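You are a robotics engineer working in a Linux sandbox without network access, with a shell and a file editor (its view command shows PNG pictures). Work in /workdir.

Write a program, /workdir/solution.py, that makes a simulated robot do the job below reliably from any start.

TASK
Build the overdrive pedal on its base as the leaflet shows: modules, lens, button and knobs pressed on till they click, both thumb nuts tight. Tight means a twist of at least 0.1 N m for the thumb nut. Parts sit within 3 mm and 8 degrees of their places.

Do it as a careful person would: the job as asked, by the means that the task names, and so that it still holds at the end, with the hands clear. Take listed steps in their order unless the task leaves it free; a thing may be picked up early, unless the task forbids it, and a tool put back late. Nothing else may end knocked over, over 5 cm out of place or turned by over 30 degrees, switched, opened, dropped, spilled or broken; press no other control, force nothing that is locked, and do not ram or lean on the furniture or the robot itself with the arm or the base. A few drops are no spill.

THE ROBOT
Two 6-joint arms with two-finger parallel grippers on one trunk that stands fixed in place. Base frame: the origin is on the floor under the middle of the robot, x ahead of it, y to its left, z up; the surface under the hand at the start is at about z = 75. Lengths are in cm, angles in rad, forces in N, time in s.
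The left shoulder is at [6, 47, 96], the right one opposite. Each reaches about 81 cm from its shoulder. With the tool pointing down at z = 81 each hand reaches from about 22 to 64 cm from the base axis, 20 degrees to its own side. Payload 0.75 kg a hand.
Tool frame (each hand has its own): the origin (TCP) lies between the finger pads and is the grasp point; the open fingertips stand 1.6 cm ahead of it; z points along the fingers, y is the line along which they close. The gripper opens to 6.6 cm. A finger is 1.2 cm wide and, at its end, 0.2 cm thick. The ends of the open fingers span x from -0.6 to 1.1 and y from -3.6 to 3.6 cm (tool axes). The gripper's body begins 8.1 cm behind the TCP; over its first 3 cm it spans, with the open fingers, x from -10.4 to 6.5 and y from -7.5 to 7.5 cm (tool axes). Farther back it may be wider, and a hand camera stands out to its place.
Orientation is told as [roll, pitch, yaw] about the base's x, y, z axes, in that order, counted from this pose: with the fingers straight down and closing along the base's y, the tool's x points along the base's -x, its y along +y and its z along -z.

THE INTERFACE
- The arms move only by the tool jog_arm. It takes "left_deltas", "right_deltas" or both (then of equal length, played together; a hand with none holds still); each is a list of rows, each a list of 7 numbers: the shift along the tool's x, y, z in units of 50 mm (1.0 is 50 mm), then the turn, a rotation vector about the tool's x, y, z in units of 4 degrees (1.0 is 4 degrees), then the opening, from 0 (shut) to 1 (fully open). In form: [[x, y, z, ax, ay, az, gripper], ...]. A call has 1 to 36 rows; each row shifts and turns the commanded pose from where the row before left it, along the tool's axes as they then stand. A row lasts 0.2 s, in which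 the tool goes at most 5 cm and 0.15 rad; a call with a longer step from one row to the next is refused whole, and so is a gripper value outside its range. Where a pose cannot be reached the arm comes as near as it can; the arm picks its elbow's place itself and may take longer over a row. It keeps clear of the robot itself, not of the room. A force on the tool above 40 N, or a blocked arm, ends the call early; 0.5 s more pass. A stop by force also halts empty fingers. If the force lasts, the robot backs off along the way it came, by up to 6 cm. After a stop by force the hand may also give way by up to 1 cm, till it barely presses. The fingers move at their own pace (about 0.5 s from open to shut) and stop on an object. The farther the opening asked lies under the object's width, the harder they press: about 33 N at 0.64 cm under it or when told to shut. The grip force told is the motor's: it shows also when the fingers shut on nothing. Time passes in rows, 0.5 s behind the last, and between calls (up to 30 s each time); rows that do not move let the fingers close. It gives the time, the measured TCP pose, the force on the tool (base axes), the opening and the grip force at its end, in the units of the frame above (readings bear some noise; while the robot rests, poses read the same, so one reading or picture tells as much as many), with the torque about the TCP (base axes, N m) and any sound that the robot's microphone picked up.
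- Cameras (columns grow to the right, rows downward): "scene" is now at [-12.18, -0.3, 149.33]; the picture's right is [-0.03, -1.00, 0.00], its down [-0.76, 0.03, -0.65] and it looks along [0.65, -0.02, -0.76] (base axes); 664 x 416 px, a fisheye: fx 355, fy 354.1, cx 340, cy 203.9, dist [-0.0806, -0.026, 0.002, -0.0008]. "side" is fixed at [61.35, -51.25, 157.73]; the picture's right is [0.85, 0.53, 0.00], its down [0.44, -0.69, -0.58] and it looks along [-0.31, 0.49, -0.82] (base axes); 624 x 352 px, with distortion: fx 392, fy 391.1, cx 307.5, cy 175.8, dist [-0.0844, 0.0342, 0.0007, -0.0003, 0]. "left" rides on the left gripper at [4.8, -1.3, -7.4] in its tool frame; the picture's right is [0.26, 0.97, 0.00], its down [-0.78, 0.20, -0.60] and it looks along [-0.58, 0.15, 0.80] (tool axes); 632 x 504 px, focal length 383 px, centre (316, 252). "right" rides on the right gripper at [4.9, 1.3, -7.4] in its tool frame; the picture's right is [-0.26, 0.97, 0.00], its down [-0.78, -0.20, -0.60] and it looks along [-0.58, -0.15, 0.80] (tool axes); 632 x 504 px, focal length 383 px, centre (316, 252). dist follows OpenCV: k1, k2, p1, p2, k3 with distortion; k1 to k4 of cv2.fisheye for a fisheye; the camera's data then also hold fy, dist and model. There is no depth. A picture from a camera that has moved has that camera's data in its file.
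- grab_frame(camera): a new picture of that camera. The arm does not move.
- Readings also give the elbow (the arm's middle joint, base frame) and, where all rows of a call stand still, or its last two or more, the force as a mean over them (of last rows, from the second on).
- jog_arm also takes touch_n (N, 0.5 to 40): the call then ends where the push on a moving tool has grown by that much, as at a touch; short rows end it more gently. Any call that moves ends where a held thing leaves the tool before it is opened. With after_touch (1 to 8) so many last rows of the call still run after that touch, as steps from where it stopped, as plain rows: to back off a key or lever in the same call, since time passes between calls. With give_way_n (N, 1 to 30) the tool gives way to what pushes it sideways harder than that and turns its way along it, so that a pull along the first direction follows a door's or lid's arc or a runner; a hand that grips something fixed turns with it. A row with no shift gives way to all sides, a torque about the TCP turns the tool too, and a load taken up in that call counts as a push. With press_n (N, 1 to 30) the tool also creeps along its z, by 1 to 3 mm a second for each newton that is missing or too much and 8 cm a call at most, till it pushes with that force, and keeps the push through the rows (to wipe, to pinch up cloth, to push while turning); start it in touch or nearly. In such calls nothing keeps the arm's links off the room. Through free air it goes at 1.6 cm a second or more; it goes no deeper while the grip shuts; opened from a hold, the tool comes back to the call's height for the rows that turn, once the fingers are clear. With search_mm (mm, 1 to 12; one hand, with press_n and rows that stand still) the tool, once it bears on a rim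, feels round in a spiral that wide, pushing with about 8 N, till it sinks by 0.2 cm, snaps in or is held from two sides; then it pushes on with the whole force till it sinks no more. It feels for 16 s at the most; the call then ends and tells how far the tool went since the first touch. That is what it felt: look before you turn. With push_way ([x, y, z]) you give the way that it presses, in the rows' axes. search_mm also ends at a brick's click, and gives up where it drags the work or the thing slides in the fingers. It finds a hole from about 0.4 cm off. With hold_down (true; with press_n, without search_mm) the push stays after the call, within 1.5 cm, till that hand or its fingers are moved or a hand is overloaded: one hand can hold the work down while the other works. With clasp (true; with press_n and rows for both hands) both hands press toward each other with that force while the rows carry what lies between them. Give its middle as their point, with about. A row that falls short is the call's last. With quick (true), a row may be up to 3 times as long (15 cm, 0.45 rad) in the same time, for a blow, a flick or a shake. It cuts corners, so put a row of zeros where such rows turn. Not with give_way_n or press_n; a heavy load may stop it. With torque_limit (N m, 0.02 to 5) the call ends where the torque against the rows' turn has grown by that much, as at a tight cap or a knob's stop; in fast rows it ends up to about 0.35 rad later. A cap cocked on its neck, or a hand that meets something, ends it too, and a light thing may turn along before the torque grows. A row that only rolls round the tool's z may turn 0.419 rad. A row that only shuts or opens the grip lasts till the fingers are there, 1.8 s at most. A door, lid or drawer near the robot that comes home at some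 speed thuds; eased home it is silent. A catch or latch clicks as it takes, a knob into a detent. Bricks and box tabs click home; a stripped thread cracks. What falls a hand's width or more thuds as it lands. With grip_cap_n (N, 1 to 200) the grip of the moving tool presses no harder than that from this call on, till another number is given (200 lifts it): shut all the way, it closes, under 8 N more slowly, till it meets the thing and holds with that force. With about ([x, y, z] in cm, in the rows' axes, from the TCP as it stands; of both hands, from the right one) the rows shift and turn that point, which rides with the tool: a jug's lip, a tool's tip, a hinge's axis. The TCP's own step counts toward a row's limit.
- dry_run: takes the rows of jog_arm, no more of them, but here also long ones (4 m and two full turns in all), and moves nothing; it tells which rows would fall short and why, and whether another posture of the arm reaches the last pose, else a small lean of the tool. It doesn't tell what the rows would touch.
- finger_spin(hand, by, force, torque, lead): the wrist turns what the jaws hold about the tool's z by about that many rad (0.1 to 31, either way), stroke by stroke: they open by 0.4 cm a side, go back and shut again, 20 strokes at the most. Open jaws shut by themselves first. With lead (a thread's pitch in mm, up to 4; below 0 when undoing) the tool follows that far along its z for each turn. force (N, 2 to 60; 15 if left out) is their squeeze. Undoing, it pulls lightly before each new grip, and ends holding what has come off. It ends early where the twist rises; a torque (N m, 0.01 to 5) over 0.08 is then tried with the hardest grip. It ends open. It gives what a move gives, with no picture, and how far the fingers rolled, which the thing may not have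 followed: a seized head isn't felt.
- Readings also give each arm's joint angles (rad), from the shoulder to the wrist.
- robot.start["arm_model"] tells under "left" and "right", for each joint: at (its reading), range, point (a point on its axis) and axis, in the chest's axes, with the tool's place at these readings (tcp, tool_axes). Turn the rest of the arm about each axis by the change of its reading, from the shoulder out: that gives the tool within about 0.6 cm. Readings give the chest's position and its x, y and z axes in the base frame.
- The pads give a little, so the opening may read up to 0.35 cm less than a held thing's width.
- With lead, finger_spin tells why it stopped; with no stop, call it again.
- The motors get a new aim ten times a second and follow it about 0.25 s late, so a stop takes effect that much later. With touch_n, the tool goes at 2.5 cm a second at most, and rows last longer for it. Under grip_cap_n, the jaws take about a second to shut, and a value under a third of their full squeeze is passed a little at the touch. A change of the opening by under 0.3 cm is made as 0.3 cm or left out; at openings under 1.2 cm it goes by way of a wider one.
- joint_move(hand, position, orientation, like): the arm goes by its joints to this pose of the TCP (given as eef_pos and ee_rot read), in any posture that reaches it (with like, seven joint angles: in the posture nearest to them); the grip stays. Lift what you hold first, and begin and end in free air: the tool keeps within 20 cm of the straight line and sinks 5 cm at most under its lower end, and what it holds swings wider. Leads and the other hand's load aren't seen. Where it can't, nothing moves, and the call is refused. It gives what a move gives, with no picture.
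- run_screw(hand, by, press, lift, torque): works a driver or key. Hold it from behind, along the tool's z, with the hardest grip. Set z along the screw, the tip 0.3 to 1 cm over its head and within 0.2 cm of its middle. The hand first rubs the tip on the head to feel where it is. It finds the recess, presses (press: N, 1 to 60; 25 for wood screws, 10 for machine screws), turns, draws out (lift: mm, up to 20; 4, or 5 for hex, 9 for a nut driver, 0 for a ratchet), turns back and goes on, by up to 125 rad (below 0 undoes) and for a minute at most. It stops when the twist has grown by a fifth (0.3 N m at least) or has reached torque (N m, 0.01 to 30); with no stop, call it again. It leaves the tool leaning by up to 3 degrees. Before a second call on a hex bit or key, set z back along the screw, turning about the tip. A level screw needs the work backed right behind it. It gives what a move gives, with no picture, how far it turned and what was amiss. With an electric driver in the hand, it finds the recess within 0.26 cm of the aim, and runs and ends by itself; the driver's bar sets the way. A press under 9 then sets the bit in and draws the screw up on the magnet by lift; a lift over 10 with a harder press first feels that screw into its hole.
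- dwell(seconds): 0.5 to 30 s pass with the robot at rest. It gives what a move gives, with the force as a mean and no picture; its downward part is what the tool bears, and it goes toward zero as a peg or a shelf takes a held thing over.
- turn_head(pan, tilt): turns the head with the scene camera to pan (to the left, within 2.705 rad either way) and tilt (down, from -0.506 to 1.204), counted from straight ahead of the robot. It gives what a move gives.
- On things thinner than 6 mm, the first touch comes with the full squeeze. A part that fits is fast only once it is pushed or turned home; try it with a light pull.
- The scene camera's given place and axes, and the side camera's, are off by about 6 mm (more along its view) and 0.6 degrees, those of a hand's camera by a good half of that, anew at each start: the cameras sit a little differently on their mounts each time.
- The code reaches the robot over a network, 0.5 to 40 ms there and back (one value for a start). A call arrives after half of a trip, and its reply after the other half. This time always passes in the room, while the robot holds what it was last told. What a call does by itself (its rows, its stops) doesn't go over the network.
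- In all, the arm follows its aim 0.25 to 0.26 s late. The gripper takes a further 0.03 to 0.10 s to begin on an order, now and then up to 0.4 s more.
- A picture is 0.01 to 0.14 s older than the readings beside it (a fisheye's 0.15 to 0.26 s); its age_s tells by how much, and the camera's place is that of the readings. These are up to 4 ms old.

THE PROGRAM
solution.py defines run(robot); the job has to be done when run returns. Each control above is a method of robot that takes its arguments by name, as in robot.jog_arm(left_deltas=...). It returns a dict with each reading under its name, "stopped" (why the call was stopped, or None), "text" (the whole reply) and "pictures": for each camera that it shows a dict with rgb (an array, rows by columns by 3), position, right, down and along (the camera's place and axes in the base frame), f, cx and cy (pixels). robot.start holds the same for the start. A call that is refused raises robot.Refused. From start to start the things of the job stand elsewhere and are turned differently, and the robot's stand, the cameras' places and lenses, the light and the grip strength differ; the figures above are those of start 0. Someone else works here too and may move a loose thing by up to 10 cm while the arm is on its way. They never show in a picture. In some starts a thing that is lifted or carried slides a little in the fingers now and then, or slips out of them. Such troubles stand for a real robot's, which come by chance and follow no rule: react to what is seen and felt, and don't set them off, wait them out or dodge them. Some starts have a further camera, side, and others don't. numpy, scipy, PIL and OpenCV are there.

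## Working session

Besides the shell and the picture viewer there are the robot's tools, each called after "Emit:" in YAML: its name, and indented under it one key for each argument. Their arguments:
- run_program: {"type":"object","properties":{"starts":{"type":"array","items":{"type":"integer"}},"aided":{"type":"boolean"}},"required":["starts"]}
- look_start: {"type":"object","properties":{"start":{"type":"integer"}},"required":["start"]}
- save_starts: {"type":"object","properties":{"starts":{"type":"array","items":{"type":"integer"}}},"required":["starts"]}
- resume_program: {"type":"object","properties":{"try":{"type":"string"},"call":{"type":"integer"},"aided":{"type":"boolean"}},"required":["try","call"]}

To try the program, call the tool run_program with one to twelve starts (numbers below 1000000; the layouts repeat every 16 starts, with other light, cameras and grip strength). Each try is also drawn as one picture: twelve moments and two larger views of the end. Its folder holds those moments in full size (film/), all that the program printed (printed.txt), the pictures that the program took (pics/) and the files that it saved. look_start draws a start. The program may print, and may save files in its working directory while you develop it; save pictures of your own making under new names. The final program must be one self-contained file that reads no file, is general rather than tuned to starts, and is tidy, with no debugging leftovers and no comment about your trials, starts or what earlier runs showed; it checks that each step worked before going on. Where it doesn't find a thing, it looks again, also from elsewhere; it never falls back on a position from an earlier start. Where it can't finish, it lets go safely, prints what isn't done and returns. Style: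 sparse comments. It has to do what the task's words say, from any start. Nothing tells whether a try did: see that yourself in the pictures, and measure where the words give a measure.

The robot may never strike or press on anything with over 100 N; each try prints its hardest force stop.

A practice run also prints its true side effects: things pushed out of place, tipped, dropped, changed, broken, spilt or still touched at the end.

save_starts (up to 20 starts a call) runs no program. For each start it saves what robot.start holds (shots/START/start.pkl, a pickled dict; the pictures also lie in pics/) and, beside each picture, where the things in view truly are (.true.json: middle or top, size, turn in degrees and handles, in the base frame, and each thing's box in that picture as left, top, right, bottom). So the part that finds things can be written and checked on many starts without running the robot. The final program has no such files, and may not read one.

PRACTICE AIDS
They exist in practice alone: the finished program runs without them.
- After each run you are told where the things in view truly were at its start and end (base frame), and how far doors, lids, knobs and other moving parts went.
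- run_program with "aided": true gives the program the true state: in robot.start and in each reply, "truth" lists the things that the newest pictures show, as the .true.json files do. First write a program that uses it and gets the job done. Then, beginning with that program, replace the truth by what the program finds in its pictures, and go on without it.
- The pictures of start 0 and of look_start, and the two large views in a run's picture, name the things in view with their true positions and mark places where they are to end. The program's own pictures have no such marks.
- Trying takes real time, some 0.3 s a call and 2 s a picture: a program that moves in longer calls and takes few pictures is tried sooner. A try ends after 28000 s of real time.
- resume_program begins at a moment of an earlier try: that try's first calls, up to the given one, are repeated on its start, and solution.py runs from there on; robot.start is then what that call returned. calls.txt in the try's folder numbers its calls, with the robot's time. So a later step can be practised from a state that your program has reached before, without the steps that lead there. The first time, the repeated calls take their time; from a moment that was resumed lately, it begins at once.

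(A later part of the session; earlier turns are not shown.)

```bash
cd /workdir; cat dev/src/a_geom.py dev/src/b_parts.py
```

```text
"""Builds the overdrive pedal. Lengths are in cm, angles in rad; poses are 4x4 matrices in the robot's base frame."""
import itertools

import cv2
import numpy as np
from scipy.spatial import ConvexHull

DEG = np.pi / 180
X, Y, Z = np.eye(3)
inv = np.linalg.inv
norm = np.linalg.norm
PAINTS = ["metal", "black", "white", "cream", "chrome", "wood", "brass", "yellow", "orange", "red", "green", "blue", "navy"]


# ---------------------------------------------------------------- geometry

def unit(v):
    return v / (norm(v, axis=-1, keepdims=True) + 1e-12)


def wrap(angle, period=2 * np.pi):
    return (angle + period / 2) % period - period / 2


def shift(*p):
    T = np.eye(4)
    T[:3, 3] = p
    return T


def turn(v):
    T = np.eye(4)
    T[:3, :3] = cv2.Rodrigues(np.asarray(v, float))[0]
    return T


def twist(x):
    T = turn(x[3:])
    T[:3, 3] = x[:3]
    return T


def untwist(T):
    v = np.array([T[2, 1] - T[1, 2], T[0, 2] - T[2, 0], T[1, 0] - T[0, 1]]) / 2
    sin, cos = norm(v), (T[0, 0] + T[1, 1] + T[2, 2] - 1) / 2
    if sin < 1e-4 and cos < 0:
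        return np.r_[T[:3, 3], cv2.Rodrigues(T[:3, :3].copy())[0].ravel()]
    return np.r_[T[:3, 3], v * (np.arctan2(sin, cos) / sin if sin > 1e-9 else 1)]


def nudge(T, x):
    """Shifts a pose and turns it about its own origin, both along the outer axes."""
    out = turn(x[3:]) @ T
    out[:3, 3] = T[:3, 3] + x[:3]
    return out


def gap(A, B):
    """The nudge that takes A to B."""
    return np.r_[B[:3, 3] - A[:3, 3], untwist(B @ inv(A))[3:]]


def apply(T, points):
    return points @ T[:3, :3].T + T[:3, 3]


def axes_pose(position, axes):
    u, _, v = np.linalg.svd(np.array(axes, float).T)
    T = shift(*position)
    T[:3, :3] = u @ v
    return T


def lean(T):
    return np.arccos(np.clip(T[2, 2], -1, 1))


def heading(T):
    return np.arctan2(T[1, 0], T[0, 0])


def slope(function, x, step=1e-5):
    y = function(x)
    return y, np.stack([(function(x + step * e) - y) / step for e in np.eye(len(x))], -1)


class Shape:
    """A union of convex solids, with points along the edges that a camera can see."""

    def __init__(self, paint, step=0.12):
        self.step, self.paint = step, PAINTS.index(paint)
        self.corners, self.faces, self.paints, self.tubes, self.rows = [], [], [], [], []
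        self.packed = None

    def painted(self, paint):
        self.paint = PAINTS.index(paint)
        return self

    def _solid(self, corners):
        hull = ConvexHull(corners)
        _, first = np.unique(hull.equations.round(4) + 0.0, axis=0, return_index=True)
        self.corners.append(corners)
        self.faces.append(hull.equations[first])
        self.paints.append(self.paint)
        return hull

    def _edge(self, points, along, n1, n2, bevel, weight):
        row = np.zeros((len(points), 15))
        row[:, :3], row[:, 3:6], row[:, 6:9], row[:, 9:12] = points, along, n1, n2
        row[:, 12:] = bevel, weight, self.paint
        self.rows.append(row)

    def _spaced(self, length):
        n = int(length / self.step + 0.637)
        return (np.arange(n)[:, None] + 0.5) / max(n, 1)

    def block(self, corners, bevel=0.0, weight=1.0):
        corners = np.array(corners, float)
        hull = self._solid(corners)
        for i, near in enumerate(hull.neighbors):
            for j in near[near > i]:
                n1, n2 = hull.equations[i, :3], hull.equations[j, :3]
                if n1 @ n2 < 0.995:
                    a, b = corners[np.intersect1d(hull.simplices[i], hull.simplices[j])]
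                    self._edge(a + self._spaced(norm(b - a)) * (b - a), unit(b - a), n1, n2, bevel, weight)
        return self

    def box(self, xs, ys, zs, bevel=0.0, weight=1.0):
        return self.block(list(itertools.product(xs, ys, zs)), bevel, weight)

    def _circle(self, radius):
        a = np.arange(max(12, int(2 * np.pi * radius / min(self.step, 0.15) / 4 + 0.637) * 4))
        a = (a + 0.5) * 2 * np.pi / len(a)
        return np.c_[np.cos(a), np.sin(a), 0 * a], np.c_[-np.sin(a), np.cos(a), 0 * a]

    def lathe(self, x, y, profile, bevel=0.0, weight=1.0):
        """A convex solid of revolution; the profile lists (radius, z) from the bottom up."""
        a = np.arange(12) * np.pi / 6
        self._solid(np.array([[x + r * np.cos(b), y + r * np.sin(b), z] for r, z in profile for b in a]))
        normals = [(0, -1)] + [unit(np.array([z1 - z0, r0 - r1]))
                               for (r0, z0), (r1, z1) in zip(profile, profile[1:])] + [(0, 1)]
        for (r, z), below, above in zip(profile, normals, normals[1:]):
            out, along = self._circle(r)
            self._edge(out * r + (x, y, z), along, out * below[0] + Z * below[1], out * above[0] + Z * above[1],
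                       bevel, weight)
        for (r0, z0), (r1, z1) in zip(profile, profile[1:]):
            self.tubes.append((x, y, r0, z0, r1, z1, weight, self.paint))
        return self

    def hole(self, x, y, z, radius, up=1):
        out, along = self._circle(radius)
        self._edge(out * radius + (x, y, z), along, Z * up, Z * up, 0, 1)
        return self

    def pack(self):
        if self.packed is None:
            self.packed = np.vstack(self.rows)
            self.points = np.vstack([self.packed[:, :3]] + [
                [(x, y, z0)] + self._spaced(z1 - z0) * (0, 0, z1 - z0) + r * min(r0, r1)
                for x, y, r0, z0, r1, z1, _, _ in self.tubes for r in (X, Y, -X, -Y)])
            self.low = np.array([c.min(0) for c in self.corners])
            self.high = np.array([c.max(0) for c in self.corners])
            self.middle = (self.low.min(0) + self.high.max(0)) / 2
            self.radius = max(norm(c - self.middle, axis=1).max() for c in self.corners)
        return self

    def outline(self, eye):
        """Edge points, their directions, outward directions (zero for creases), weights and paints, as seen from eye."""
        E = self.pack().packed
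        P, along, n1, n2, bevel = E[:, :3], E[:, 3:6], E[:, 6:9], E[:, 9:12], E[:, 12:13]
        ray = unit(eye - P)
        f1, f2 = (n1 * ray).sum(1), (n2 * ray).sum(1)
        rim = (f1 > 0.08) != (f2 > 0.08)
        middle = unit(n1 + n2)
        across = unit(np.cross(along, ray))
        across *= np.sign((across * middle).sum(1))[:, None]
        out = np.where(rim[:, None], across, middle)
        P = P + bevel * (out - (n1 + n2) / (1 + (n1 * n2).sum(1))[:, None])
        sharp = np.where((n1 * n2).sum(1) > 0.999, 1, np.where(bevel[:, 0] > 0.015, 0.15, 0.4))
        weight = E[:, 13] * (np.maximum(f1, f2) > 0.08) * np.where(rim, 1, sharp)
        parts = [(P, along, out * rim[:, None], weight, E[:, 14])]
        for x, y, r0, z0, r1, z1, w, paint in self.tubes:
            t = self._spaced(z1 - z0)
            away = eye - (x, y, z0)
            cos = (r0 + (r1 - r0) / (z1 - z0) * away[2]) / (np.hypot(*away[:2]) + 1e-9)
            for side in (-1, 1):
                a = np.arctan2(away[1], away[0]) + side * np.arccos(np.clip(cos, -1, 1))
                radial = np.array([np.cos(a), np.sin(a), 0])
                line = radial * (r1 - r0) + Z * (z1 - z0)
                parts.append((radial * r0 + (x, y, z0) + t * line, 0 * t + unit(line), 0 * t + radial,
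                              0 * t[:, 0] + w * (abs(cos) < 0.97), 0 * t[:, 0] + paint))
        return [np.concatenate(p) for p in zip(*parts)]

    def hides(self, eye, points, grow=0.0, spare=0.1):
        """Which points lie behind this shape, as seen from eye."""
        self.pack()
        hidden = np.zeros(len(points), bool)
        length = norm(points - eye, axis=1)
        ray = (points - eye) / length[:, None]
        for faces, low, high in zip(self.faces, self.low, self.high):
            centre = (low + high) / 2 - eye
            near = np.flatnonzero(centre @ centre - (ray @ centre) ** 2 < (norm(high - low) / 2 + grow) ** 2)
            if len(near):
                rate = ray[near] @ faces[:, :3].T + 1e-12
                t = (grow - faces[:, 3] - faces[:, :3] @ eye) / rate
                enter = np.where(rate < 0, t, 0).max(1)
                leave = np.where(rate > 0, t, np.inf).min(1)
                hidden[near] |= np.maximum(enter, 0) + 0.02 < np.minimum(leave, length[near] - spare)
        return hidden

    def distance(self, points, limit=2.0):
        """A lower bound of the least distance from the points to this shape; below zero inside."""
        self.pack()
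        points = points[((points > self.low.min(0) - limit) & (points < self.high.max(0) + limit)).all(1)]
        for faces, low, high in zip(self.faces, self.low, self.high):
            if not len(points):
                break
            outside = norm(np.maximum(np.maximum(low - points, points - high), 0), axis=1)
            near = outside < max(limit, 1e-6)
            if near.any():
                d = (points[near] @ faces[:, :3].T + faces[:, 3]).max(1)
                limit = min(limit, np.where(d > 0, np.maximum(d, outside[near]), d).min())
        return limit


# ---------------------------------------------------------------- the kit, as the leaflet shows it
# The pedal's frame: origin on the middle of the base plate's top, x toward the foot switch.

MAT = -0.43
TABLE = MAT - 0.9
POSTS, POST_TOP = (-9.5, 9.5), 5.36
POTS = (-6.4, -3.0, 0.4)
SOCKETS = {"red": -4.7, "yellow": -1.3, "blue": 3.2}
SWITCH, LAMP = 6.4, 3.2


def both(a, b):
    return [(a, b), (-b, -a)]


def base_shape():
    s = Shape("metal", 0.25).box((-11, 11), (-2.9, 2.9), (MAT, 0), 0.1, 0.4)
    for x in POSTS:
        s.lathe(x, 0, [(0.245, 0), (0.245, POST_TOP - 0.1), (0.165, POST_TOP)], weight=1.5)
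    s.painted("blue").box((5.41, 7.41), (-1, 1), (0, 0.01), weight=1.5).painted("wood")
    for end, arm in zip(both(11.05, 11.86), both(8.51, 11.05)):
        s.box(end, (-3.76, 3.76), (MAT + 0.04, -0.11), 0.02)
        for ys in both(2.95, 3.76):
            s.box(arm, ys, (MAT + 0.04, -0.11), 0.02)
    s.painted("black")
    for end, arm in zip(both(2.5, 2.8), both(1.22, 2.5)):
        s.box(end, (-1.68, 1.68), (0, 0.53), 0.03)
        for ys in both(1.39, 1.68):
            s.box(arm, ys, (0, 0.53), 0.03)
    return s


def board_shape():
    s = Shape("green", 0.2).box((-10.3, 10.3), (-2.28, 2.28), (0, 0.16), 0.02)
    for x in POSTS:
        s.hole(x, 0, 0.16, 0.28).hole(x, 0, 0, 0.28, -1)
    s.painted("metal")
    for x in POTS:
        s.lathe(x, 0, [(0.8, 0.16), (0.8, 0.94)], 0.04, 0.6).lathe(x, 0, [(0.28, 0.94), (0.28, 3.29), (0.21, 3.37)])
    s.lathe(SWITCH, 0, [(0.57, 1.52), (0.57, 2.99)], 0.05).lathe(SWITCH, 0, [(0.43, 2.99), (0.43, 3.68), (0.36, 3.76)])
    s.painted("blue").box((SWITCH - 0.9, SWITCH + 0.9), (-0.9, 0.9), (0.16, 1.52), 0.04)
    for paint, x in SOCKETS.items():
        s.painted(paint)
        for xs, ys in zip(both(0.64, 0.84), both(1.05, 1.25)):
            s.box(np.add(xs, x), (-1.25, 1.25), (0.16, 0.48), 0.02).box((x - 0.64, x + 0.64), ys, (0.16, 0.48), 0.02)
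    return s


def cover_shape():
    s = Shape("orange", 0.2).box((-11, 11), (-2.9, 2.9), (0, 3.9), 0.02)
    for x, r in [(x, 0.29) for x in POSTS] + [(x, 0.37) for x in POTS] + [(SWITCH, 0.65)]:
        s.hole(x, 0, 3.9, r)
    return s.painted("white").lathe(LAMP, 0, [(0.22, 3.9), (0.22, 4.45)], 0.03)


def spacer_shape(paint, h):
    return Shape(paint).lathe(0, 0, [(0.605, -h / 2), (0.605, h / 2)], 0.03).hole(0, 0, h / 2, 0.28).hole(0, 0, -h / 2, 0.28, -1)


def battery_shape():
    s = Shape("navy").box((-2.4, 2.1), (-1.3, 1.3), (-0.85, 0.85), 0.12).painted("metal")
    return s.box((2.1, 2.4), (0.3, 0.95), (-0.32, 0.32), 0.2, 0.3).box((2.1, 2.4), (-0.95, -0.3), (-0.32, 0.32), 0.2, 0.3)


def finger_shape(side):
    """The tapering end of a finger; its origin is on the tool's z, moved out by half the opening."""
    s = Shape("black", 0.15).block([(x, side * y, z) for xs, ys, z in
                                    [((0.05, 1.05), (0, 0.16), 1.55), ((-1.19, 1.79), (0.324, 1.727), -2.1)]
                                    for x in xs for y in ys])
    s.rows = [row for row in s.rows if len(row) and row[:, 2].max() > -2]
    return s


def palm_shape(side):
    cube = np.array(list(itertools.product((-1, 1), repeat=3)))
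    s = Shape("black", 0.7).box((-3.4, 2.8), (-7.5, 7.5), (-10.7, -8.1)).box((-3.6, 3.2), (-3.2, 3.2), (-21, -10.7))
    s.block(apply(shift(-8.75, 0, -11.5) @ turn(Y * 25 * DEG), cube * (2.2, 2.3, 1.3)))
    s.box((-7, -3.4), (-2, 2), (-14, -11))
    return s.block(apply(shift(5.3, -1.3 * side, -8.05) @ turn(-Y * 36 * DEG), cube * (1.0, 1.15, 0.95)))


BASE = base_shape()
RAILS = Shape("wood").box((-7.4, -6.6), (-2.8, 2.8), (-1, 0), 0.03).box((6.6, 7.4), (-2.8, 2.8), (-1, 0), 0.03)
FINGERS = {side: finger_shape(side) for side in (1, -1)}
KNUCKLES = {side: Shape("black", 0.5).block([(x, side * y, z) for xs, ys, z in [
    ((-1.19, 1.79), (0.32, 1.73), -2.1), ((-2.1, 3.05), (0.55, 3.0), -4.6), ((-2.7, 3.3), (0.62, 3.0), -6.0),
    ((-3.0, 2.3), (0.8, 3.0), -8.1)] for x in xs for y in ys]) for side in (1, -1)}
PALMS = {side: palm_shape(side) for side in (1, -1)}
PEG = Shape("wood").lathe(0, 0, [(0.25, -0.3), (0.25, 0.3)], 0.03)
SHAPES = {
    "board": board_shape(),
    "cover": cover_shape(),
    "battery": battery_shape(),
    "long spacer": spacer_shape("black", 1.87),
    "short spacer": spacer_shape("white", 1.56),
    "nut": Shape("brass").lathe(0, 0, [(0.62, -0.625), (0.62, -0.3)], weight=0.5)
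    .lathe(0, 0, [(0.835, -0.3), (0.835, 0.6)], 0.03).hole(0, 0, 0.6, 0.26).hole(0, 0, -0.625, 0.26, -1),
    "lens": Shape("green").lathe(0, 0, [(0.6, -0.54), (0.6, 0.29), (0.41, 0.54)]),
    "button": Shape("chrome").lathe(0, 0, [(1.15, -0.6), (1.15, 0.4), (1.0, 0.6)]),
    "knob": Shape("cream").lathe(0, 0, [(1.11, -0.87), (1.11, -0.71)], 0.05)
    .lathe(0, 0, [(0.84, -0.71), (0.84, 0.7), (0.73, 0.85)]),
    **{paint + " module": Shape(paint).box((-0.6, 0.6), (-1, 1), (-0.7, 0.7), 0.08) for paint in SOCKETS},
}
```

```bash
cd /workdir; cat dev/src/c_vision.py
```

```text
# ---------------------------------------------------------------- fitting shapes to pictures

def sample(image, uv):
    uv = uv.astype(np.float32)
    return cv2.remap(image, uv[..., 0], uv[..., 1], cv2.INTER_LINEAR, borderMode=cv2.BORDER_REPLICATE)


def ramp(x, low, high):
    return np.clip((x - low) / (high - low), 0, 1)


def tints(rgb):
    logs = np.log(rgb + 6)
    return logs[..., 0] - logs[..., 1], logs[..., 2] - logs[..., 1]


def mat_tint(rgb):
    """The tint of the grey-green mat in a picture, or None; it serves as the white balance."""
    small = cv2.resize(rgb, None, fx=0.25, fy=0.25, interpolation=cv2.INTER_AREA).astype(np.float32)
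    a, b = tints(small[small[..., 1] > 45])
    green = (a < -0.03) & (a > -0.35) & (b < 0.1) & (b > -0.4) & (a + b < -0.13)
    if green.sum() < 800:
        return None
    a, b = a[green], b[green]
    near = abs(a - np.median(a)) < 0.03
    return np.array([np.median(a[near]), np.median(b[near])]) if near.sum() > 500 else None


# hue, its leeway, and the saturation from which a colour counts
HUES = {"wood": (-60, 22, 0.17), "brass": (-74, 17, 0.4), "yellow": (-82, 17, 0.35), "orange": (-42, 20, 0.4),
        "red": (-7, 17, 0.45), "green": (-142, 25, 0.35), "blue": (112, 30, 0.35)}
RING = {"white": 0.4, "black": 0.7}


class View:
    """A picture with its camera's pose, and the shapes (in the camera's frame) that may hide things in it."""

    def __init__(self, picture, pose, screens, balance):
        self.rgb, self.pose, self.screens, self.balance = picture["rgb"], pose, list(screens), balance
        self.f, self.centre = picture["f"], np.array([picture["cx"], picture["cy"]]) - 0.5
        self.size = np.array(self.rgb.shape[1::-1])
        self.maps = {}

    def map(self, name):
        if name not in self.maps:
            self.maps[name] = np.float32(self._make(name))
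        return self.maps[name]

    def _make(self, name):
        if name == "smooth":
            return cv2.GaussianBlur(self.rgb.astype(np.float32), (0, 0), 0.6)
        smooth = self.map("smooth")
        if name == "clear":
            clear = np.ones(self.size[::-1], np.uint8)
            for shape, T, grow in self.screens:
                for corners in shape.corners:
                    self.fill(clear, apply(T, corners + grow * unit(corners - corners.mean(0))), 0)
            return clear
        if name == "edges":
            soft = cv2.GaussianBlur(smooth, (0, 0), 0.7)
            scale = (2.5 + 0.04 * soft.mean(2))[..., None] * 8
            gx, gy = cv2.Sobel(soft, -1, 1, 0) / scale, cv2.Sobel(soft, -1, 0, 1) / scale
            xx, xy, yy = (gx * gx).sum(2), (gx * gy).sum(2), (gy * gy).sum(2)
            field = np.dstack([xx - yy, 2 * xy]) / (xx + yy + np.sqrt(xx + yy) + 0.3)[..., None]
            return field * self.map("clear")[..., None]
        if name == "tone":
            a, b = tints(cv2.GaussianBlur(smooth, (0, 0), 0.7))
            a, b, bright = a - self.balance[0] - 0.15, b - self.balance[1] - 0.05, smooth.max(2)
            mat = (abs(a + 0.15) < 0.04) & (abs(b + 0.05) < 0.1) & (bright > 35) & (self.map("clear") > 0)
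            return np.stack([a, b, bright / (np.median(bright[mat]) if mat.sum() > 3000 else 100)])
        a, b, bright = self.map("tone")
        colour, hue = np.hypot(a, b), np.arctan2(b, a) / DEG
        if name in HUES:
            centre, leeway, least = HUES[name]
            return ramp(colour, 0.6 * least, 1.4 * least) * ramp(abs(wrap(hue - centre, 360)), 1.5 * leeway, 0.7 * leeway)
        grey = ramp(a, -0.11, -0.04) * ramp(a, 0.22, 0.12)
        if name == "mat":
            return ramp(abs(a + 0.14), 0.1, 0.05) * ramp(abs(b + 0.1), 0.26, 0.16)
        if name == "black":
            return ramp(bright, 0.7, 0.4) * ramp(colour, 0.45, 0.25) * np.maximum(grey, ramp(bright, 0.2, 0.1))
        if name == "navy":
            return ramp(bright, 1.1, 0.7) * ramp(b - 0.4 * a, 0.04, 0.14) * ramp(colour, 0.8, 0.55)
        if name == "cream":
            return grey * ramp(b, -0.03, -0.1) * ramp(b, -0.65, -0.45) * ramp(bright, 0.25, 0.5)
        return grey * ramp(b, -0.34, -0.18) * ramp(b, 0.3, 0.2) * ramp(bright, 0.4, 0.7)

    def pixel(self, points):
        return points[..., :2] / np.maximum(points[..., 2:], 0.5) * self.f + self.centre

    def fill(self, image, corners, value, origin=0):
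        """Draws the convex solid with these corners (camera frame)."""
        ahead = corners[:, 2] > 0.6
        if ahead.any() and not ahead.all():
            a, b = corners[ahead][:, None], corners[~ahead][None]
            cuts = a + (b - a) * (a[..., 2:] - 0.6) / (a[..., 2:] - b[..., 2:])
            corners = np.vstack([corners[ahead], cuts.reshape(-1, 3)])
        if ahead.any():
            hull = cv2.convexHull(((self.pixel(corners) - origin) * 16).astype(np.int32))
            cv2.fillConvexPoly(image, hull, value, shift=4)

    def on_plane(self, uv, z):
        ray = self.pose[:3, :3] @ np.r_[(uv - self.centre) / self.f, 1]
        return self.pose[:3, 3] + ray * (z - self.pose[2, 3]) / min(ray[2], -0.02)

    def shows(self, points, others=(), border=5):
        """Which points (camera frame) are inside the picture and not hidden."""
        uv = self.pixel(points)
        seen = (points[:, 2] > 2) & ((uv > border) & (uv < self.size - 1 - border)).all(1)
        for shape, T, grow in self.screens + list(others):
            if seen.any():
                back = inv(T)
                seen[seen] = ~shape.hides(back[:3, 3], apply(back, points[seen]), grow)
        return seen

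    def window(self, name, low, size):
        image = self.map(name)
        out = np.zeros((size[1], size[0]) + image.shape[2:], np.float32)
        a, b = np.clip(low, 0, self.size), np.clip(low + size, 0, self.size)
        if (b > a).all():
            out[a[1] - low[1]:b[1] - low[1], a[0] - low[0]:b[0] - low[0]] = image[a[1]:b[1], a[0]:b[0]]
        return out

    def scan(self, shape, pose, radius):
        """Slides a shape's image by up to radius pixels; gives the best match of edges and colours, and its pose."""
        T = inv(self.pose) @ pose
        trace = Trace(self, shape, T, bare=True)
        middle = apply(T, shape.middle)
        if len(trace.uv) < 8 or middle[2] < 3:
            return -1, pose
        low = np.maximum(trace.uv.min(0).astype(int) - 5, -radius)
        size = np.minimum(trace.uv.max(0).astype(int) + 6, self.size + radius) - low
        if (size < 4).any():
            return -1, pose
        at = np.round(trace.uv - low).astype(int)
        inside = ((at >= 0) & (at < size)).all(1)
        nx, ny = trace.normal.T
        stencil = np.zeros((size[1], size[0], 2), np.float32)
        np.add.at(stencil, (at[inside, 1], at[inside, 0]),
                  (np.c_[nx * nx - ny * ny, 2 * nx * ny] * trace.weight[:, None] / trace.weight.sum())[inside])
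        frame = low - radius, size + 2 * radius
        score = cv2.matchTemplate(self.window("edges", *frame), stencil, cv2.TM_CCORR)
        labels = np.full(size[::-1], 255, np.uint8)
        for corners, paint in zip(shape.corners, shape.paints):
            self.fill(labels, apply(T, corners), paint, low)
        paints, clear = np.bincount(labels.ravel(), minlength=256)[:255], self.window("clear", *frame)
        for paint in np.flatnonzero(paints):
            body = np.uint8(labels == paint)
            ring = np.float32(cv2.dilate(body, np.ones((9, 9))) - cv2.dilate(body, np.ones((3, 3))))
            stencil = np.float32(body / body.sum() - RING.get(PAINTS[paint], 1) * ring / (ring.sum() + 1))
            score += (cv2.matchTemplate(self.window(PAINTS[paint], *frame) * clear, stencil, cv2.TM_CCORR)
                      * 0.6 * np.sqrt(paints[paint]) / np.sqrt(paints).sum())
        _, best, _, spot = cv2.minMaxLoc(score)
        centre = apply(pose, shape.middle)
        return best, shift(*self.on_plane(self.pixel(middle) + spot - radius, centre[2]) - centre) @ pose

    def blobs(self, name, least):
        """Centres and areas of the patches of a colour."""
        mask = cv2.morphologyEx(np.uint8(self.map(name) * self.map("clear") > 0.5), cv2.MORPH_OPEN, np.ones((2, 2)))
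        _, _, stats, centres = cv2.connectedComponentsWithStats(mask)
        return [(c, area) for c, area in zip(centres[1:], stats[1:, 4]) if area >= least]


class Trace:
    """The visible edge points of a shape in one view, and the picture's edges near them."""

    def __init__(self, view, shape, T, others=(), bare=False):
        self.view, self.shape = view, shape
        P, along, out, weight, paint = shape.outline(inv(T)[:3, 3])
        index = np.flatnonzero(weight > 0)
        index = index[~shape.hides(inv(T)[:3, 3], P[index]) & (apply(T, P[index])[:, 2] > 2)]
        whole = weight[index].sum()
        self.index = index = index if bare else index[view.shows(apply(T, P[index]), others)]
        self.share = weight[index].sum() / (whole + 1e-9)
        self.points, self.paint = P[index], paint[index].astype(int)
        self.uv = view.pixel(apply(T, self.points))
        run = (view.pixel(apply(T, self.points + 0.01 * along[index])) - self.uv) * 100
        self.along = unit(run)
        self.normal = self.along[:, ::-1] * (1, -1)
        outward = ((view.pixel(apply(T, self.points + 0.01 * out[index])) - self.uv) * self.normal).sum(1)
        self.normal[outward < 0] *= -1
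        self.rim = abs(outward) > 1e-9
        self.weight = weight[index] * np.minimum(1, norm(run, axis=1) * min(shape.step, 0.15) / 3)

    def search(self, reach, keep=5):
        """Finds the strongest colour steps across each edge point, within reach pixels."""
        s = np.arange(-reach - 1, reach + 1.1, 0.5)
        line = self.uv[:, None] + s[:, None] * self.normal[:, None]
        if not len(line):
            self.offset = self.strength = np.zeros((0, keep))
            return self
        colour = sum(sample(self.view.map("smooth"), line + k * self.along[:, None]) for k in (-1, 0, 1)) / 3
        step = norm(colour[:, 2:] - colour[:, :-2], axis=2)
        level = colour[:, 1:-1].mean(2)
        a, b, c = step[:, :-2], step[:, 1:-1], step[:, 2:]
        contrast = b / (2.5 + 0.05 * level[:, 1:-1])
        strength = np.where((b > a) & (b >= c), contrast ** 2 / (1 + contrast ** 2) * (1 + 0.25 * np.log1p(contrast)), 0)
        for paint in np.unique(self.paint[self.rim]):
            if PAINTS[paint] not in ("metal", "chrome", "white"):
                rows = self.rim & (self.paint == paint)
                like = np.pad(sample(self.view.map(PAINTS[paint]), line[rows]), ((0, 0), (3, 3)), "edge")
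                strength[rows] *= np.clip(0.7 + 0.6 * (like[:, :-10] - like[:, 10:]), 0.2, 1.15)
        offset = s[2:-2] + 0.25 * (a - c) / np.minimum(a - 2 * b + c, -1e-6) * (strength > 0)
        best = np.argsort(-strength * np.exp(-0.5 * (offset / reach) ** 2), axis=1)[:, :keep]
        self.offset, self.strength = np.take_along_axis(offset, best, 1), np.take_along_axis(strength, best, 1)
        return self

    def pull(self, T, width):
        """The misfit in pixels, its slope for a twist of the shape, and how far each point is trusted."""
        Q = apply(T, self.points)
        at = ((self.view.pixel(Q) - self.uv) * self.normal).sum(1)
        miss = self.offset - at[:, None]
        belief = self.strength ** 2 / (1 + (miss / width) ** 2) ** 2
        best = belief.argmax(1)[:, None]
        miss = np.take_along_axis(miss, best, 1)[:, 0]
        trust = np.take_along_axis(np.minimum(self.strength, 1), best, 1)[:, 0] / (1 + (miss / width) ** 2) ** 2
        g = np.c_[self.normal, -(self.normal * Q[:, :2]).sum(1) / Q[:, 2]] * self.view.f / Q[:, 2:] @ T[:3, :3]
        return miss, np.c_[g, np.cross(self.points, g)], trust

    def support(self, T):
        """The share of the visible edges that the picture bears out."""
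        return (self.pull(T, 1.5)[2] * self.weight).sum() / (self.weight.sum() + 3)


class Fit:
    """Moves shapes until their edges lie on those of the pictures.

    terms lists (view, shape); place(x) gives each shape's pose in its camera's frame; x has the prior spread sigma.
    """

    def __init__(self, terms, place, sigma, reach=(6, 3), x=None):
        sigma = np.asarray(sigma, float)
        x = np.zeros(len(sigma)) if x is None else x
        for width in reach:
            poses = place(x)
            self.traces = [Trace(view, shape, T, [(s, U, 0) for (v, s), U in zip(terms, poses) if v is view and U is not T])
                           .search(width) for (view, shape), T in zip(terms, poses)]
            backs = [inv(T) for T in poses]
            chain = slope(lambda y: np.array([untwist(B @ T) for B, T in zip(backs, place(y))]), x)[1]
            for soft in np.geomspace(max(width * 0.6, 1), max(width * 0.2, 0.8), 6):
                self.info, push = np.zeros((len(x), len(x))), -x / sigma ** 2
                for trace, T, C in zip(self.traces, place(x), chain):
                    miss, J, trust = trace.pull(T, soft)
                    weighted = J.T * (trace.weight * trust / (0.4 + 0.35 * soft) ** 2)
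                    self.info += C.T @ weighted @ J @ C
                    push += C.T @ weighted @ miss
                self.cov = inv(self.info + np.diag(sigma ** -2.0))
                x = x + self.cov @ push
        self.x, self.poses = x, place(x)
        self.support = [trace.support(T) for trace, T in zip(self.traces, self.poses)]
        self.seen = [trace.weight.sum() for trace in self.traces]
```

```bash
cd /workdir; cat dev/src/d_arm.py
```

```text
# ---------------------------------------------------------------- the arms

class Trouble(Exception):
    """A step did not go as planned."""


def hand_pose(yaw, pitch=0.0):
    """Fingers down, the camera looking toward yaw; pitch swings the fingers that way."""
    return turn(Z * yaw) @ turn(Y * (np.pi - pitch))


class Arm:
    JOINTS = [0, 1, 3, 4, 5, 6]
    FRICTION = np.array([6, 14.5, 9.5, 4, 3, 6]) * 1e-3      # how far a joint trails its aim
    SAG = np.array([0, -4.5, -1.5, 0, 0, 0]) * 1e-3
    PLAY = np.array([1, 1, 1, 1.5, 2, 7]) * 1e-3
    WOBBLE = np.array([1, 1, 1.5, 1.5, 2, 3]) * 1e-3         # what the calibration cannot foresee
    # errors: joint offsets, bending under weight, play in the gears, the shoulder's and the flange's pose
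    USUAL = np.r_[np.zeros(6), 0, -0.008, -0.017, 0, -0.008, 0, -PLAY * (0.8, 0.5, 0.5, 0.5, 0.8, 0.9), np.zeros(12)]
    SPREAD = np.r_[0.02, 0.025, 0.03, 0.045, 0.045, 0.06, 1e-4, 0.008, 0.01, 0.012, 0.012, 0.01, PLAY * 0.5,
                   0.15, 0.15, 0.15, 0.006, 0.006, 0.002, 0.15, 0.1, 0.2, 0.005, 0.005, 0.005]

    def __init__(self, robot, name):
        self.robot, self.name, self.side = robot, name, 1 if name == "left" else -1
        model, start = robot.start["arm_model"][name], robot.start
        chest = axes_pose(start["chest position"], start["chest axes"])
        self.at, self.range = (np.array(model[key])[self.JOINTS] for key in ("at", "range"))
        self.pivots = apply(chest, np.array(model["point"])[self.JOINTS])
        self.axes = unit(np.array(model["axis"])[self.JOINTS] @ chest[:3, :3].T)
        self.flange = chest @ axes_pose(model["tcp"], model["tool_axes"])
        self.shoulder = self.pivots[1]
        self.upper, self.fore, self.reach = norm(np.diff(np.vstack([self.pivots[[1, 2, 4]], self.flange[:3, 3]]), axis=0), axis=1)
        self.zero = 0
        self.zero = self.at - self.rough_joints(self.flange)
        self.errors, self.slack = self.USUAL.copy(), np.zeros(6)
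        self.q, self.opening, self.held, self.hold = self.at, 6.6, None, None
        self.read(start)
        self.lag = self.SAG.copy()
        self.aim = self.q + self.lag
        picture = start["pictures"][name]
        self.mount = inv(self.chain(self.q)[0]) @ axes_pose(picture["position"], [picture[k] for k in ("right", "down", "along")])
        self.balance = np.array([-0.12, -0.13])

    def chain(self, q):
        """The tool's pose as the motors tell it, and each joint's axis and a point on it."""
        T, axes, pivots = np.eye(4), np.empty((6, 3)), np.empty((6, 3))
        for i, (axis, pivot, angle) in enumerate(zip(self.axes, self.pivots, q - self.at)):
            axes[i], pivots[i] = T[:3, :3] @ axis, T[:3, :3] @ pivot + T[:3, 3]
            step = turn(axis * angle)
            step[:3, 3] = pivot - step[:3, :3] @ pivot
            T = T @ step
        return T @ self.flange, axes, pivots

    def tool(self, q=None, slack=None, errors=None):
        """Where the tool truly is."""
        q, slack = (self.q if q is None else q), (self.slack if slack is None else slack)
        e = self.errors if errors is None else errors
        T, axes, pivots = self.chain(q)
        arm = apply(T, np.array([-1.5, 0, -10])) - pivots
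        lever = (axes[:, 0] * arm[:, 1] - axes[:, 1] * arm[:, 0]) / 30
        T = self.chain(q + e[:6] + e[6:12] * lever + e[12:18] * slack)[0]
        return shift(*self.shoulder) @ twist(e[18:24]) @ shift(*-self.shoulder) @ T @ twist(e[24:])

    def stretch(self, T):
        return norm(T[:3, 3] - self.reach * T[:3, 2] - self.shoulder)

    def rough_joints(self, T):
        wrist = T[:3, 3] - self.reach * T[:3, 2] - self.shoulder
        d, a, b = np.clip(norm(wrist), 5, self.upper + self.fore - 0.01), self.upper, self.fore
        waist = np.arctan2(wrist[1], wrist[0])
        shoulder = np.arccos(wrist[2] / norm(wrist)) - np.arccos((a * a + d * d - b * b) / (2 * a * d))
        elbow = np.pi - np.arccos((a * a + b * b - d * d) / (2 * a * b))
        M = (turn(Z * waist) @ turn(Y * (shoulder + elbow))).T @ T
        roll, spin = np.arctan2(M[1, 2], M[0, 2]), np.arctan2(M[2, 1], -M[2, 0])
        return np.array([-self.side * waist, shoulder, elbow, -self.side * roll, lean(M), -self.side * spin]) + self.zero

    def reaches(self, T, stretch=58.8, spare=0.1):
        q = self.rough_joints(T) - self.errors[:6]
        return (24 < self.stretch(T) < stretch and q[4] > 0.3 and abs(q[3]) < 1.7
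                and (q > self.range[:, 0] + spare).all() and (q < self.range[:, 1] - spare).all())

    def refine(self, T, q, pose_of):
        for _ in range(8):
            here, axes, pivots = self.chain(q)
            miss = gap(pose_of(q), T)
            J = np.vstack([np.cross(axes, here[:3, 3] - pivots).T, axes.T * 20])
            q = q + np.linalg.solve(J.T @ J + 1e-3 * np.eye(6), J.T @ (miss * (1, 1, 1, 20, 20, 20)))
            if norm(miss) < 1e-3:
                break
        return q

    def joints(self, T, slack=None):
        return self.refine(T, self.rough_joints(T) - self.errors[:6], lambda q: self.tool(q, slack))

    def read(self, reply):
        roll, pitch, yaw = reply[self.name + "_ee_rot"]
        T = shift(*reply[self.name + "_eef_pos"]) @ turn(Z * yaw) @ turn(Y * pitch) @ turn(X * roll) @ turn(Y * np.pi)
        q = np.array(reply[self.name + "_joint angles"])[self.JOINTS]
        self.q = (q + self.refine(T, q, lambda q: self.chain(q)[0])) / 2
        self.reply, self.width = reply, reply[self.name + "_grip_width"]
        self.force = np.array(reply[self.name + "_wrist_force"])

    def send(self, aims, **options):
        """Plays one row for each aim; tells whether the arm was stopped on the way."""
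        poses = [self.chain(q)[0] for q in [self.aim] + list(aims)]
        rows = [[*map(float, untwist(inv(A) @ B) / np.repeat((5, 4 * DEG), 3)), float(np.clip(self.opening / 6.6, 0, 1))]
                for A, B in zip(poses, poses[1:])]
        for i in range(0, len(rows), 36):
            self.read(self.robot.jog_arm(**{self.name + "_deltas": rows[i:i + 36]}, **options))
            self.aim = aims[min(i + 36, len(aims)) - 1]
            if self.reply["stopped"] or "fell short" in self.reply["text"] or abs(self.aim - self.q).max() > 0.25:
                self.aim, self.lag = self.q.copy(), self.SAG.copy()
                return True
        return False

    def follow(self, path, pace=3.5, **options):
        """Goes through these joint angles, with the aim ahead by what friction takes, and eases out at the end."""
        knots, steps = [self.q] + list(path), []
        for a, b in zip(knots, knots[1:]):
            poses = [self.chain(a + (b - a) * t)[0] for t in np.linspace(0, 1, 7)]
            moves = np.array([gap(A, B) for A, B in zip(poses, poses[1:])])
            n = int(6 * max(norm(moves[:, :3], axis=1).max() / pace, norm(moves[:, 3:], axis=1).max() / 0.11)) + 1
            steps += [a + (b - a) * (i + 1) / n for i in range(n)]
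        if len(steps) > 1:
            steps[-1:] = [steps[-2] + (steps[-1] - steps[-2]) * t for t in (0.6, 0.9, 1)]
        start, before, aims, slack = self.q, self.q, [], self.slack
        side = np.clip((self.aim - self.q - self.lag) / self.FRICTION, -1, 1)
        for q in steps:
            side = np.clip(side + (q - before) / 4e-4, -1, 1)
            slack = np.clip(slack + (q - before) / self.PLAY, -1, 1)
            aims.append(q + self.lag + side * self.FRICTION)
            before = q
        stopped = self.send(aims, **options)
        self.slack = slack if len(steps) > 3 else np.clip(self.slack + (self.q - start) / self.PLAY, -1, 1)
        if not stopped and not options:
            moved = (self.q - start) * side > 1e-3
            self.lag = self.lag + np.where(moved, 0.7, 0.35 * (abs(side) == 1)) * (steps[-1] - self.q)
        return stopped

    def line(self, T, pace=3.5, **options):
        here = self.tool()
        way = gap(here, T)
        n = int(max(norm(way[:3]) / 1.5, norm(way[3:]) / 0.1)) + 1
        return self.follow([self.joints(nudge(here, way * (i + 1) / n)) for i in range(n)], pace, **options)

    def settle(self, T, close=0.05, tries=6):
        """Creeps up on a pose till the readings agree with it."""
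        for _ in range(tries):
            miss = gap(self.tool(), T)
            if norm(miss[:3] * (1, 1, 0.5)) < close and norm(miss[3:]) < close * 0.25:
                break
            goal = self.joints(T)
            self.follow([self.joints(T, np.clip(self.slack + (goal - self.q) / self.PLAY, -1, 1))])

    def grip(self, opening, **options):
        self.opening = opening
        self.send([self.aim], **options)

    def pieces(self, T, width):
        """The gripper's shapes and their poses."""
        return [(PALMS[self.side], T)] + [(shapes[s], T @ shift(0, s * width / 2, 0))
                                          for s in (1, -1) for shapes in (FINGERS, KNUCKLES)]

    def bones(self, q):
        pivots = self.chain(q)[2]
        return np.vstack([np.linspace(pivots[1], pivots[2], 7), np.linspace(pivots[2], pivots[4], 9)])


class Calibration:
    """Finds both arms' errors and the pedal's pose from sightings of the pedal."""

    def __init__(self, arms, pedal):
        self.arms, self.guess, self.sightings = arms, pedal, []
        self.usual = np.r_[Arm.USUAL, Arm.USUAL, np.zeros(4)]
        self.spread = np.r_[Arm.SPREAD, Arm.SPREAD, 3, 3, 0.3, 0.1]
        self.x, self.cov = self.usual.copy(), np.diag(self.spread ** 2)

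    def pedal(self, x=None):
        x = (self.x if x is None else x)[-4:]
        return nudge(self.guess, np.r_[x[:3], 0, 0, x[3]])

    def share(self, arm):
        return np.r_[np.arange(30) + 30 * self.arms.index(arm), 60:64]

    def expect(self, arm, q, slack, x):
        return inv(arm.tool(q, slack, x[:30]) @ arm.mount) @ self.pedal(x)

    def linear(self, arm, q, slack):
        x = self.x[self.share(arm)]
        back = inv(self.expect(arm, q, slack, x))
        J = np.zeros((6, len(self.x)))
        J[:, self.share(arm)] = slope(lambda y: untwist(back @ self.expect(arm, q, slack, y)), x)[1]
        wobble = J[:, self.share(arm)[:6]] * Arm.WOBBLE
        return J, wobble @ wobble.T + np.diag([0.03, 0.03, 0.03, 1e-3, 1e-3, 1e-3]) ** 2

    def doubt(self, arm):
        """The covariance of the pedal's pose as this arm's camera will see it now."""
        J, noise = self.linear(arm, arm.q, arm.slack)
        return J @ self.cov @ J.T + noise

    def add(self, arm, seen, info):
        error = inv(info / 6 + np.diag([5, 5, 5, 0.3, 0.3, 0.3]) ** -2.0)
        self.sightings.append([arm, arm.q, arm.slack, seen, error, None])
        for _ in range(3 if len(self.sightings) < 20 else 1):
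            H, push = np.diag(self.spread ** -2.0), (self.usual - self.x) / self.spread ** 2
            for sighting in self.sightings:
                arm, q, slack, seen, error, linear = sighting
                if linear is None or len(self.sightings) in (2, 5, 9, 14, 19):
                    sighting[5] = linear = self.linear(arm, q, slack)
                miss = untwist(inv(self.expect(arm, q, slack, self.x[self.share(arm)])) @ seen)
                weight = inv(linear[1] + error)
                if sighting is not self.sightings[-1] or _ or len(self.sightings) >= 20:
                    weight = weight / max(1, miss @ weight @ miss / 15)
                H += linear[0].T @ weight @ linear[0]
                push += linear[0].T @ weight @ miss
            self.cov = inv(H)
            self.x = self.x + self.cov @ push
        for arm in self.arms:
            arm.errors = self.x[self.share(arm)[:30]]
```

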